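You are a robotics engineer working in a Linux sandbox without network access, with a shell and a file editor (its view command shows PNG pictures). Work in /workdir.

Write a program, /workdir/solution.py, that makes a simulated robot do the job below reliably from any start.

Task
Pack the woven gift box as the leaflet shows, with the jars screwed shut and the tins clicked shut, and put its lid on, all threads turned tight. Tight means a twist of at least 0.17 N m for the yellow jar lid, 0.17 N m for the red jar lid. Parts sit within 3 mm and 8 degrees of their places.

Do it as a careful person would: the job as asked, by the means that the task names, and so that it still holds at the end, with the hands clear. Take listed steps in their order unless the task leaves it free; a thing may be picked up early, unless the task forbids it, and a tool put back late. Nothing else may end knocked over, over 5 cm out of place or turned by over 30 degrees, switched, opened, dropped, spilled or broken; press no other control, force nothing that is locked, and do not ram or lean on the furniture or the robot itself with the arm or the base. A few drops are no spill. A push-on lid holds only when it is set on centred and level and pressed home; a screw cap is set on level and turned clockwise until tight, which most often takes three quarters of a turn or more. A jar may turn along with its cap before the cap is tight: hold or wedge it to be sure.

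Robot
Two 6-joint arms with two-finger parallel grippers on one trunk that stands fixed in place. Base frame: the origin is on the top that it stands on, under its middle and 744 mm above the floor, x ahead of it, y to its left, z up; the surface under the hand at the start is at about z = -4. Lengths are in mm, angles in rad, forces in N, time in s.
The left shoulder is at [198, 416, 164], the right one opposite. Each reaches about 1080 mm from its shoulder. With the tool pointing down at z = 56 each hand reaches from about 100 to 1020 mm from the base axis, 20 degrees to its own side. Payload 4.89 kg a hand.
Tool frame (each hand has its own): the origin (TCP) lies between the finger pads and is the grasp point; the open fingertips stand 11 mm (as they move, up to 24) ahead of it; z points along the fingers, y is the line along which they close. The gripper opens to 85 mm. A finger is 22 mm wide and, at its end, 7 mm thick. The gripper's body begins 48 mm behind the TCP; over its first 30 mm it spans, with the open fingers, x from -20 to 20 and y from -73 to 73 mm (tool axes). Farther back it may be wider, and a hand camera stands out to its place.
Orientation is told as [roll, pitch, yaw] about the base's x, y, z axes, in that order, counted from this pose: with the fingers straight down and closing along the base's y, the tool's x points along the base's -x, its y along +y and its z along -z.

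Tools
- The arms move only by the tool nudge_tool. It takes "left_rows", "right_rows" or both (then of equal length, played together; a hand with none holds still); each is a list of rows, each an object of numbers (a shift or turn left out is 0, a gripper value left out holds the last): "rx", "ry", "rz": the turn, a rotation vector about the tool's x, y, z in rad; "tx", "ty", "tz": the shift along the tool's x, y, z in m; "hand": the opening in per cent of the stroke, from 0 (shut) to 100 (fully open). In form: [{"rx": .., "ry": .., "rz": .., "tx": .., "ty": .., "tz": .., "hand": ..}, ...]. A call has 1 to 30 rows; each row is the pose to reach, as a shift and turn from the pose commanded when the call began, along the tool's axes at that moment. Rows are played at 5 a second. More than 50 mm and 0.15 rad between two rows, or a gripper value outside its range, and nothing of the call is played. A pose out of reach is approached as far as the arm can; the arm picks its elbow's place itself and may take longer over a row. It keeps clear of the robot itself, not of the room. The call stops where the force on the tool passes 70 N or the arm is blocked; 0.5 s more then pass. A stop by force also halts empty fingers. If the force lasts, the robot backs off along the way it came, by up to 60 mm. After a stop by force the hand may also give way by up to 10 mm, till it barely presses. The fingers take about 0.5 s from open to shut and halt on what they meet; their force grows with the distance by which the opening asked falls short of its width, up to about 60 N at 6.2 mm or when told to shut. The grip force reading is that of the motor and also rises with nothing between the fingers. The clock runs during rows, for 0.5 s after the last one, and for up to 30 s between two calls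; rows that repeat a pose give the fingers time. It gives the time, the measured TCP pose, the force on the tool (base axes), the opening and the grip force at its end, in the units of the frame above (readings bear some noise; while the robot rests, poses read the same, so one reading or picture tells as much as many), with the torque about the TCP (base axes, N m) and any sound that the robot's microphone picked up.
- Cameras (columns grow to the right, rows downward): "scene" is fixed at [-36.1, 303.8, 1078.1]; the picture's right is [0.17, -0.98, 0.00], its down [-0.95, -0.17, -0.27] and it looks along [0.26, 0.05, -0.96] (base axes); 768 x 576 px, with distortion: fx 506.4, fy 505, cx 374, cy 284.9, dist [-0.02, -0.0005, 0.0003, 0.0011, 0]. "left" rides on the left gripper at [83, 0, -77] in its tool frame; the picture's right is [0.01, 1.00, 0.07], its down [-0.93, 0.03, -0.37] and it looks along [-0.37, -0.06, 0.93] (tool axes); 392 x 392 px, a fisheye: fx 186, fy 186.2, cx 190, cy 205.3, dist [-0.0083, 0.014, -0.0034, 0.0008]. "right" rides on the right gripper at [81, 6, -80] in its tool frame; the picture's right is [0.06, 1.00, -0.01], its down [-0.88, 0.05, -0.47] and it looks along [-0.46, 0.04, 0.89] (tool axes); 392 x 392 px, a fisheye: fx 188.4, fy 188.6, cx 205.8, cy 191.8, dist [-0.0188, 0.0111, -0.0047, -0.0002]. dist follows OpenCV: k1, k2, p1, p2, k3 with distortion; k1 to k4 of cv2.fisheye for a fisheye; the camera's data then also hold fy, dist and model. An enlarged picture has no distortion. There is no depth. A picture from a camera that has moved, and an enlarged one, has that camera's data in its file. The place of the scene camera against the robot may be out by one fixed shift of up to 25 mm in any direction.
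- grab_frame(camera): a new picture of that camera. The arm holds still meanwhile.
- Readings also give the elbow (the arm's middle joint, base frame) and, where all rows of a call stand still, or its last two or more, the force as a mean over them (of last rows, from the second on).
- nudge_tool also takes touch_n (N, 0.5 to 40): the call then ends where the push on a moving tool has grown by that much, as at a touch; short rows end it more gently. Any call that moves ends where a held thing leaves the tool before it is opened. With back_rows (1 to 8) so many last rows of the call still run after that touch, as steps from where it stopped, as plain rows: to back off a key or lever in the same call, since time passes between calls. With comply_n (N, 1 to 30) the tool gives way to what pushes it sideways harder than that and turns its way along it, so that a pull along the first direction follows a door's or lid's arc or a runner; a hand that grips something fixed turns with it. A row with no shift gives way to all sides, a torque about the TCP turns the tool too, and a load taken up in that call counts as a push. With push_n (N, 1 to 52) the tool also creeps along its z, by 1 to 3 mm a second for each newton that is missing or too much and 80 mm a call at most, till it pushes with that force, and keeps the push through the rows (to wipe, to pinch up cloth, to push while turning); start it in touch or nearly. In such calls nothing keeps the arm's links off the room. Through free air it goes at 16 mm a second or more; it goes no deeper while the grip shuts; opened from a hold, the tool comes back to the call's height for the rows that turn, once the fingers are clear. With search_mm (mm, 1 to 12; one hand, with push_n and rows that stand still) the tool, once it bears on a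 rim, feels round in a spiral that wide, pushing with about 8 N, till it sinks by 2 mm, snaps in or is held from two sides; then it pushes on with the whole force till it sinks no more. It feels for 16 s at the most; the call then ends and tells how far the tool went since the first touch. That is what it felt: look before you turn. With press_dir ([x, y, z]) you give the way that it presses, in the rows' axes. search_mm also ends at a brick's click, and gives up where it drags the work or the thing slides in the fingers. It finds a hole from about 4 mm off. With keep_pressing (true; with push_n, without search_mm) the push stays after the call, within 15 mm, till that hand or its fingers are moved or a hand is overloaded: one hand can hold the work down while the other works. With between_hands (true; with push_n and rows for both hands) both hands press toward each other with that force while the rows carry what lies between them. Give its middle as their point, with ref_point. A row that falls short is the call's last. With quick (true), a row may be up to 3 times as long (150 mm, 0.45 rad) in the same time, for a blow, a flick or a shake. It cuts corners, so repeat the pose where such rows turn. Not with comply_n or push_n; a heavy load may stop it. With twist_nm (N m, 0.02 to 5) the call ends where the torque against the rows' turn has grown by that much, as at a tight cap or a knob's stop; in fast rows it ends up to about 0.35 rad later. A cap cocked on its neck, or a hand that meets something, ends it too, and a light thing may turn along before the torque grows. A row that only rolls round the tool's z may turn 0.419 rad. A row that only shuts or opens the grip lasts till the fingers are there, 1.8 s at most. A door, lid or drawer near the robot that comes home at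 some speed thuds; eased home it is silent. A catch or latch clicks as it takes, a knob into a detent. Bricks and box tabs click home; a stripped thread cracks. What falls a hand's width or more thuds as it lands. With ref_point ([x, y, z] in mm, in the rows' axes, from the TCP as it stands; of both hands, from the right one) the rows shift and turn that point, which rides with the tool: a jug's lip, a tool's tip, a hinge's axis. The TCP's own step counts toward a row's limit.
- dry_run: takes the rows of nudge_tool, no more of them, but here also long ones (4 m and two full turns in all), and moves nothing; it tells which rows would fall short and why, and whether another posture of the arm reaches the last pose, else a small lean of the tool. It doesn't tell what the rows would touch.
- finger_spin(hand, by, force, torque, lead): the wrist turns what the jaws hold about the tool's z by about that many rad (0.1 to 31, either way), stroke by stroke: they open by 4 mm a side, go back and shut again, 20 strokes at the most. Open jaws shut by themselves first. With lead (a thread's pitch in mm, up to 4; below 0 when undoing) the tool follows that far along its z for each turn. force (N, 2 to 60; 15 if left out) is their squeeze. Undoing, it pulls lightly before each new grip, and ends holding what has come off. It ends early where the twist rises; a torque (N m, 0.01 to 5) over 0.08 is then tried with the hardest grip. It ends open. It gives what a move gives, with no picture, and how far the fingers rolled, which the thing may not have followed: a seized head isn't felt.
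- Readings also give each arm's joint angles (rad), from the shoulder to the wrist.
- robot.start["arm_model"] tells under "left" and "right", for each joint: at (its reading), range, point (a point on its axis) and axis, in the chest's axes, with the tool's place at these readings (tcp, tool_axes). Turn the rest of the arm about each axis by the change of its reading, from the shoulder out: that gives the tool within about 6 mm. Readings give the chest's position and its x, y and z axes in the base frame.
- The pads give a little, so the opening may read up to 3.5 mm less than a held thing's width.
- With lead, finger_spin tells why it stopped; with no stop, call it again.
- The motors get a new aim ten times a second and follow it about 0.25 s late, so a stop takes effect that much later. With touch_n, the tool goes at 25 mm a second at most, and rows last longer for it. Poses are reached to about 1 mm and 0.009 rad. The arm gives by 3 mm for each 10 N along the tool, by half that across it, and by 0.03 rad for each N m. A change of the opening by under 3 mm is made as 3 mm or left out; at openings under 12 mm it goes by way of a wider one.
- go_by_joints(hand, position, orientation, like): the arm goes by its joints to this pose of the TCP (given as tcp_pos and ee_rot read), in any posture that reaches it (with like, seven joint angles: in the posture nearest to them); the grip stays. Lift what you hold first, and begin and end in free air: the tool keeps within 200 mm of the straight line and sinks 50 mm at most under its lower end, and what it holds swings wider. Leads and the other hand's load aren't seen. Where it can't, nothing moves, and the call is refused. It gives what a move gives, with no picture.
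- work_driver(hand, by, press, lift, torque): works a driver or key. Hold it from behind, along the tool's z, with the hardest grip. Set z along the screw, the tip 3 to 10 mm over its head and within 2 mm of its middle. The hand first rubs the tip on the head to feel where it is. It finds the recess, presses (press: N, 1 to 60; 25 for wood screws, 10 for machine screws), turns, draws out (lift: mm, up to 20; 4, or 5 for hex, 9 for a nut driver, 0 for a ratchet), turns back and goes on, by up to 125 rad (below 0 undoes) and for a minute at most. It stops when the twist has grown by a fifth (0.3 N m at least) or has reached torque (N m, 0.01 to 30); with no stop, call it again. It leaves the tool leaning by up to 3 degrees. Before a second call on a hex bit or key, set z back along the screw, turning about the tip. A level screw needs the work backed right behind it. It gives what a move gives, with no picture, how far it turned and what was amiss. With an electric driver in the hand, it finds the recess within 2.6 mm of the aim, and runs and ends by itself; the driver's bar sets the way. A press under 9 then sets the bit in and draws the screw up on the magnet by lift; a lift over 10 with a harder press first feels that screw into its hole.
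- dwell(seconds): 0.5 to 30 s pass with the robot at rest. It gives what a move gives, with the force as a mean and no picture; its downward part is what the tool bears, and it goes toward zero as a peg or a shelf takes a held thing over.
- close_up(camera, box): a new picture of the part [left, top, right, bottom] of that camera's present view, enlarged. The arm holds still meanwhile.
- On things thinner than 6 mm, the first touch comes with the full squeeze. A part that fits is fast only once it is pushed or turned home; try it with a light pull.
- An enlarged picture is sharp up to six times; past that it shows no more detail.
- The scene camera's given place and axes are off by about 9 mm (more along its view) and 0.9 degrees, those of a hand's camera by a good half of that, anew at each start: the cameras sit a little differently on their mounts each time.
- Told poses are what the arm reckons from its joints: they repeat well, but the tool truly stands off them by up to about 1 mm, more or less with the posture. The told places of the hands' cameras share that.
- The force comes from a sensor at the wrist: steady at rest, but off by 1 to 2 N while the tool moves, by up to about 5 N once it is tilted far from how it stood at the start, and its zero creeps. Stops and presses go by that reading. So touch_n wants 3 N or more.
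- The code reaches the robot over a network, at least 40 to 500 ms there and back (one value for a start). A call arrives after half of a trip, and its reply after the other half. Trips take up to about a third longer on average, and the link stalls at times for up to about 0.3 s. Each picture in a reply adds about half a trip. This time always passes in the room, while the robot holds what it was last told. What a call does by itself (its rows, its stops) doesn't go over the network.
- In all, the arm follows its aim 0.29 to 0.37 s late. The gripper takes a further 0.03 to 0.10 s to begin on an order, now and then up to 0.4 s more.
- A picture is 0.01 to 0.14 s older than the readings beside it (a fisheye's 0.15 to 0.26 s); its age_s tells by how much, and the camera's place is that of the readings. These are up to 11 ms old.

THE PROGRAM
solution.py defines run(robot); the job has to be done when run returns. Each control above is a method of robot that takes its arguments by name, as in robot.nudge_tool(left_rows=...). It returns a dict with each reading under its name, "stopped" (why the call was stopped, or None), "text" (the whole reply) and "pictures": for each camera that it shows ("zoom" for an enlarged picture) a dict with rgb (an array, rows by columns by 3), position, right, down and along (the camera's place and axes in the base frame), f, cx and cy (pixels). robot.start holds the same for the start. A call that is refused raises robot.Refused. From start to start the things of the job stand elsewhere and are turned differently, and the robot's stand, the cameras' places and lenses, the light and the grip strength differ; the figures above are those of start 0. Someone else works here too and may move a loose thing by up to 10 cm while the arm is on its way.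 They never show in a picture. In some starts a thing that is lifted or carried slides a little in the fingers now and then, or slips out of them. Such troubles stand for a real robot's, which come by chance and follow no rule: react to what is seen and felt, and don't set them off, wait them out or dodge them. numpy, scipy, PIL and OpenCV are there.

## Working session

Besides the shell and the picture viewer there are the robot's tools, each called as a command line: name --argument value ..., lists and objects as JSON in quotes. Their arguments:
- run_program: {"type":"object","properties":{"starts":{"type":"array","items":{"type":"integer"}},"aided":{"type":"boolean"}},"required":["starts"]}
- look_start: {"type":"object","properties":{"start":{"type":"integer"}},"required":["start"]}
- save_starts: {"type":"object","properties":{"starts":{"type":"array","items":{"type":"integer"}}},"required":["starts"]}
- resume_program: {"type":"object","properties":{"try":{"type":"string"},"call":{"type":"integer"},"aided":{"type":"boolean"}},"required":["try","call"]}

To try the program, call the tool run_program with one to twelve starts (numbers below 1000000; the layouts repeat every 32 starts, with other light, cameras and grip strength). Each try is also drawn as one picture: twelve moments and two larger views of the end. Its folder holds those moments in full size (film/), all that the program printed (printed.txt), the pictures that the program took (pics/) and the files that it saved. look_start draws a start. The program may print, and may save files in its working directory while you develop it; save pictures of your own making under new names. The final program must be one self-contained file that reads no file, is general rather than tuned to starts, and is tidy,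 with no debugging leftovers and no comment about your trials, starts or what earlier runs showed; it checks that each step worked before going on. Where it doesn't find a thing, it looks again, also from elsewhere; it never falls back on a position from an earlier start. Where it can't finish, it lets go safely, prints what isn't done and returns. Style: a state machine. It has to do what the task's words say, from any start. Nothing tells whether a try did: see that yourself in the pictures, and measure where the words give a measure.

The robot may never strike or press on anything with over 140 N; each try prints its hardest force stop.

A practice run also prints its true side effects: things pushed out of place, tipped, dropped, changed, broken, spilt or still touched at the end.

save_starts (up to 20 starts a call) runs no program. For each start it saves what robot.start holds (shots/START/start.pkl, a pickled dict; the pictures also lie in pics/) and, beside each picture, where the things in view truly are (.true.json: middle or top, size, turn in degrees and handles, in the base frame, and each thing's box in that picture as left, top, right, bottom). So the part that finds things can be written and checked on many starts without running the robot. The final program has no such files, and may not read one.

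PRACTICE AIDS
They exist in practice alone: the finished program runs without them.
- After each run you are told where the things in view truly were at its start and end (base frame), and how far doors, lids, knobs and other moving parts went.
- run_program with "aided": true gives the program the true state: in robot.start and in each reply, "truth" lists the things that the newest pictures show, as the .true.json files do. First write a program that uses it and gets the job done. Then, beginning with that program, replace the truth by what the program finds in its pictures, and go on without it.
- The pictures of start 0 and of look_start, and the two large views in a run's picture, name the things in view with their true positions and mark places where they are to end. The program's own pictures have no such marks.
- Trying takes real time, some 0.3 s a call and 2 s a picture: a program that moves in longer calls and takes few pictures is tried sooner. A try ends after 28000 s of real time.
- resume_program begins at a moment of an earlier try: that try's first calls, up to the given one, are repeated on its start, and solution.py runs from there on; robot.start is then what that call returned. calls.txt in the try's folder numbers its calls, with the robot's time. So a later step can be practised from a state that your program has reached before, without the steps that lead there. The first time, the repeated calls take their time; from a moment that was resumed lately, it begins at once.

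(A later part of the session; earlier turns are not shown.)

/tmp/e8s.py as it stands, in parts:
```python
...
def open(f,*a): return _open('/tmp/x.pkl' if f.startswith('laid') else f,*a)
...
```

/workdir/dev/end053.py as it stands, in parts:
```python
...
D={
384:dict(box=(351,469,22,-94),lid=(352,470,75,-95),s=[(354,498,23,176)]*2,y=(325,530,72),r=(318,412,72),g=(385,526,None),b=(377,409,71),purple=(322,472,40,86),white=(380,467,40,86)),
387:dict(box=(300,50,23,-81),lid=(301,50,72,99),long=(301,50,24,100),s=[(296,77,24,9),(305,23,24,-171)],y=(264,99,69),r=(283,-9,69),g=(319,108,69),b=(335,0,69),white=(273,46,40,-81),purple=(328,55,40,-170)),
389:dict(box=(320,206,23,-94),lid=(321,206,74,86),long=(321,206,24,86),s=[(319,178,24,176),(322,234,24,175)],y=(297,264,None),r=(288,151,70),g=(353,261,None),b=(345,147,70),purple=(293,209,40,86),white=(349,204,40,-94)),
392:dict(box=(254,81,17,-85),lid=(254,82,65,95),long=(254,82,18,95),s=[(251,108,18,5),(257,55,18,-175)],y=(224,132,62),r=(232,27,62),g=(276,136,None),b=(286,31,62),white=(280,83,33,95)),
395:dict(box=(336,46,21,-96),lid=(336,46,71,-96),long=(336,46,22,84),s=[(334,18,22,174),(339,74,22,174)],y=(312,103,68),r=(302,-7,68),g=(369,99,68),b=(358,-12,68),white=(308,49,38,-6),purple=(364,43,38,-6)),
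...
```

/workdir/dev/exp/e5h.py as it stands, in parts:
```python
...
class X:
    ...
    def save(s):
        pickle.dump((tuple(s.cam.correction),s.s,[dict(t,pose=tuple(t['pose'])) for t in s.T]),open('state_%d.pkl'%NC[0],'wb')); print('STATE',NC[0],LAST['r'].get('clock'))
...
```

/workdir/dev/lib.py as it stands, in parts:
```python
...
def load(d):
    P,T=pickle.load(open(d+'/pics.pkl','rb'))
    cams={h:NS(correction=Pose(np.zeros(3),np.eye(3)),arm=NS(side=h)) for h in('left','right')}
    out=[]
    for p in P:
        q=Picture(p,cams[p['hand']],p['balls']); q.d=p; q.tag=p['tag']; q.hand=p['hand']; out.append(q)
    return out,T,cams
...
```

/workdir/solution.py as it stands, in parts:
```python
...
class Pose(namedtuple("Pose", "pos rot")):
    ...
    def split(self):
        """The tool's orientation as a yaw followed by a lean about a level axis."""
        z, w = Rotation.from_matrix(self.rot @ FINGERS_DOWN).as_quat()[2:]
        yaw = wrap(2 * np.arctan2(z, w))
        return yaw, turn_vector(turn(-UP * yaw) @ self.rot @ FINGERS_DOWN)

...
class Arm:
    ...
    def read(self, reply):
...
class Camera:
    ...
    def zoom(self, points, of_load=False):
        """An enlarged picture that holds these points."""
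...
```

View /workdir/dev/review_053.png

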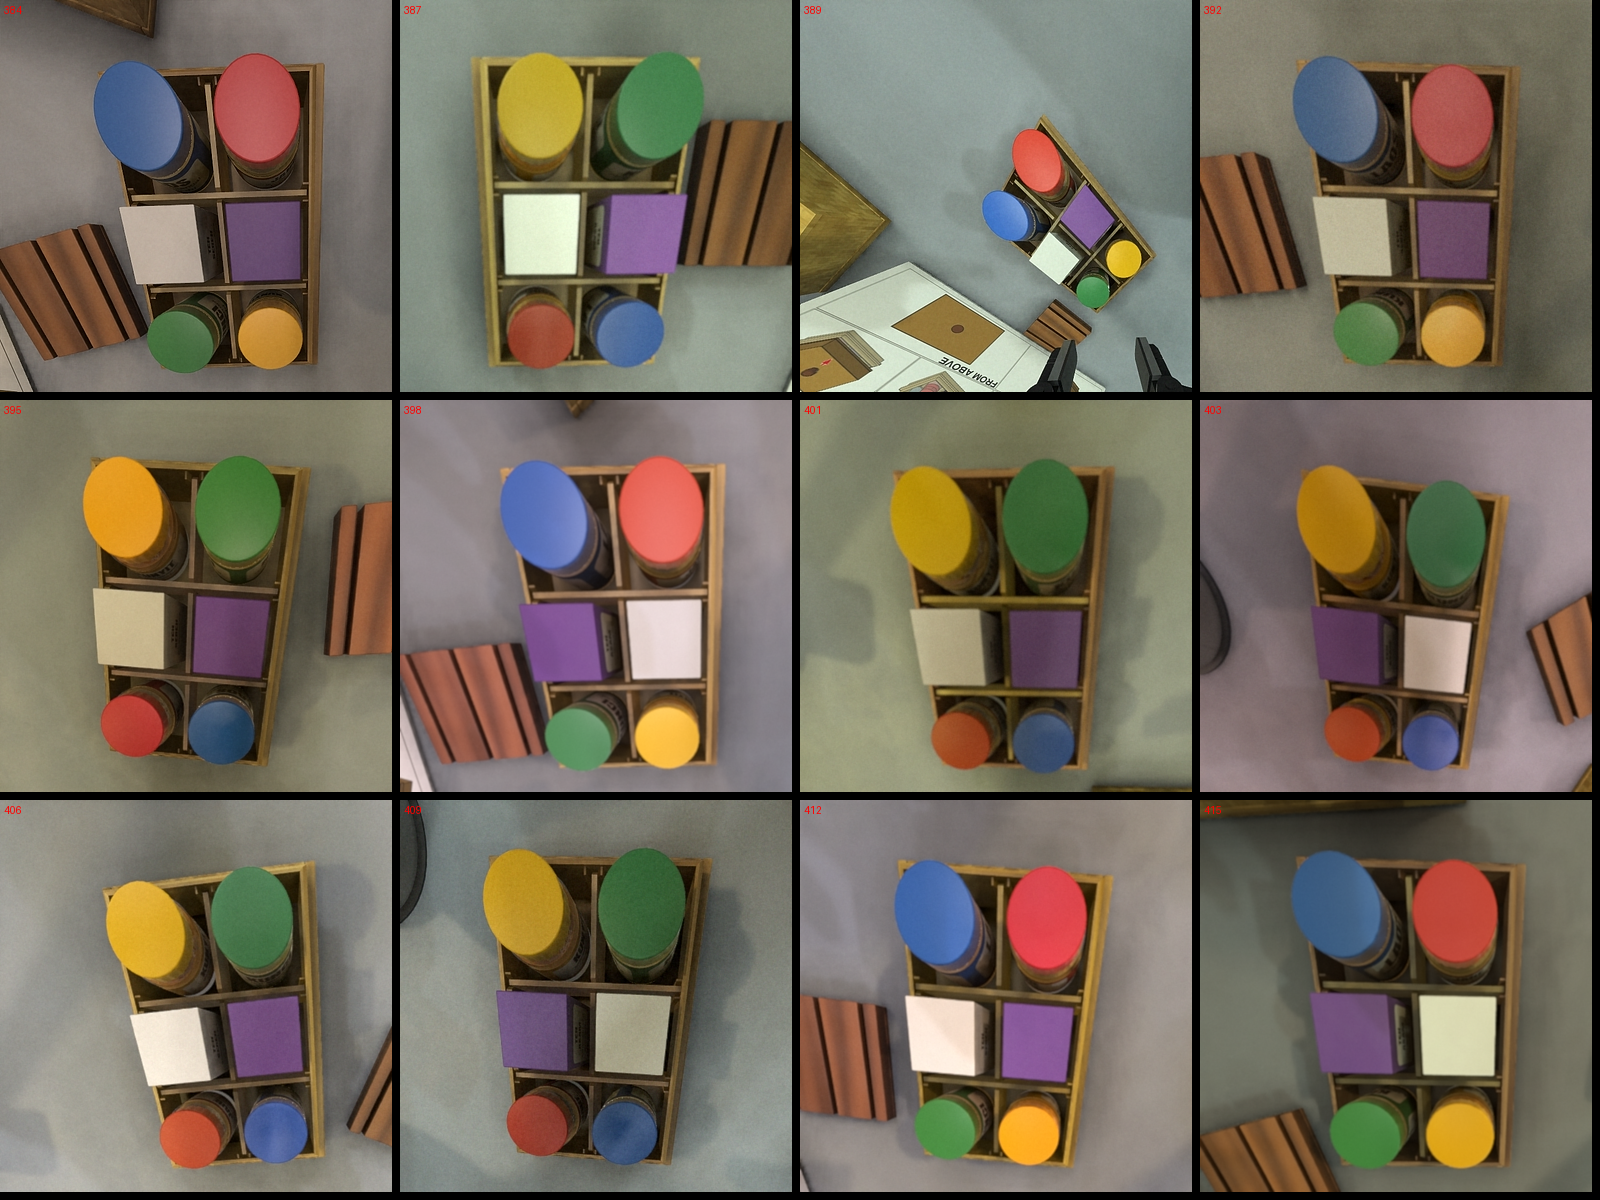

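```bash
cd /workdir; cat > dev/leaf053.py <<'EOF'
import glob,json,numpy as np,PIL.Image,PIL.ImageDraw
exec(open('/workdir/dev/end053.py').read().split('import sys')[0])
runs=sorted(glob.glob('/workdir/runs/053_start*')); W=330
sheet=PIL.Image.new('RGB',(4*W,3*W))
for i,d in enumerate(runs):
    z=sorted(glob.glob(d+'/pics/*zoom.json'),key=lambda f:int(f.split('/')[-1].split('_')[0]))[:14]
    f=max(z,key=lambda f:json.load(open(f))['f'])
    im=PIL.Image.open(f[:-5]+'.png').convert('RGB'); im.thumbnail((W,W)); e=D[int(d[-3:])]
    near='white' if e['white'][0]<e['box'][0] else 'purple'
    PIL.ImageDraw.Draw(im).text((4,4),d[-3:]+' packed beside the jars: '+near,fill='red')
    sheet.paste(im,(i%4*W,i//4*W))
sheet.save('/workdir/dev/leaf_053.png')
EOF
python3 dev/leaf053.py; cmp solution.py runs/053_start415/solution.py && echo same; grep -n -i -E "open\(|pickle|truth|imwrite|\.save\(|sleep|TODO|debug|trial|start [0-9]|\brun [0-9]" solution.py; grep -n "print(" solution.py; sed -n 1,45p solution.py
```

```text
same
2261:                print(f"{state.name}: {setback}")
2498:                print(f"FINISH: {setback}")
2500:        print("Not done: " + ", ".join(left) + "." if left else "The box is packed and its lid is on.")
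"""Packs the woven gift box as its leaflet shows.

The state machine is Packer, at the end of this file. It surveys the table with the hands' cameras
and reads the leaflet. Then each part in turn is grasped, carried, set in its place, fastened if it is
a lid, and checked. A step that does not work out raises a Setback, which leads through RECOVER back
to CHOOSE, or to FINISH when there have been too many.

Lengths are in mm, angles in rad, forces in N, all in the base frame unless said otherwise.
"""
import itertools
from collections import Counter, namedtuple
from contextlib import suppress
from dataclasses import dataclass, field, replace
from enum import Enum, auto
from functools import cached_property, partial

import cv2
import numpy as np
from scipy import ndimage
from scipy.optimize import least_squares, linear_sum_assignment
from scipy.sparse import coo_matrix
from scipy.sparse.csgraph import connected_components
from scipy.spatial import ConvexHull
from scipy.spatial.transform import Rotation


class Setback(Exception):
    """A step did not work out; it may be tried again."""


class Blocked(Setback):
    """An arm did not get to where it was sent."""


class Slipped(Setback):
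    """The held thing has left the fingers."""


class Missing(Setback):
    """A thing is not where it was last seen."""

    def __init__(self, thing, sign="is not where it was last seen"):
        super().__init__(f"the {thing.name} {sign}")
        self.thing = thing
```

View /workdir/dev/leaf_053.png

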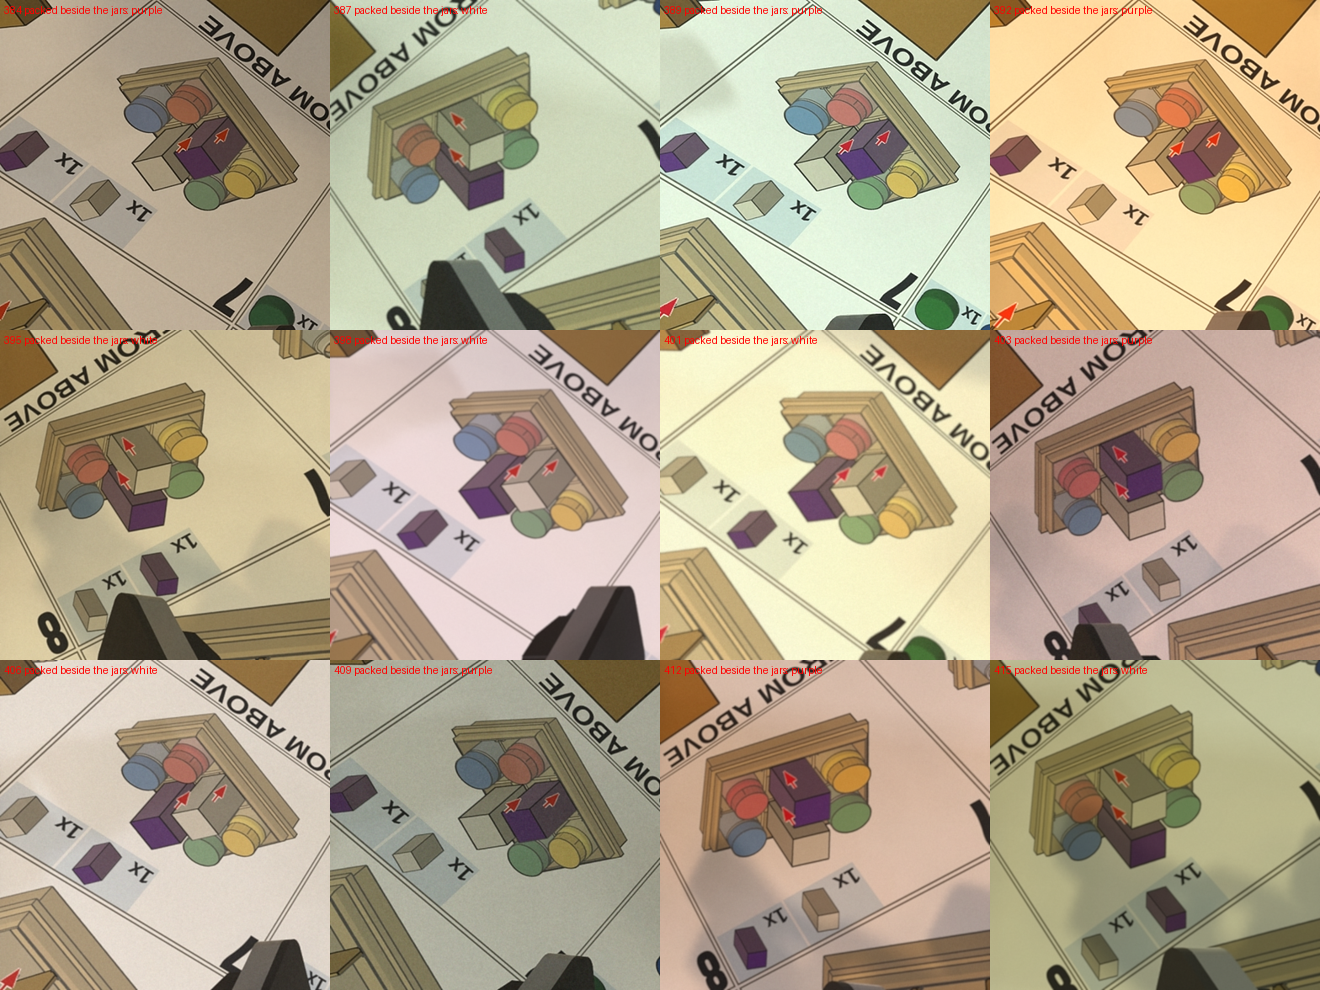

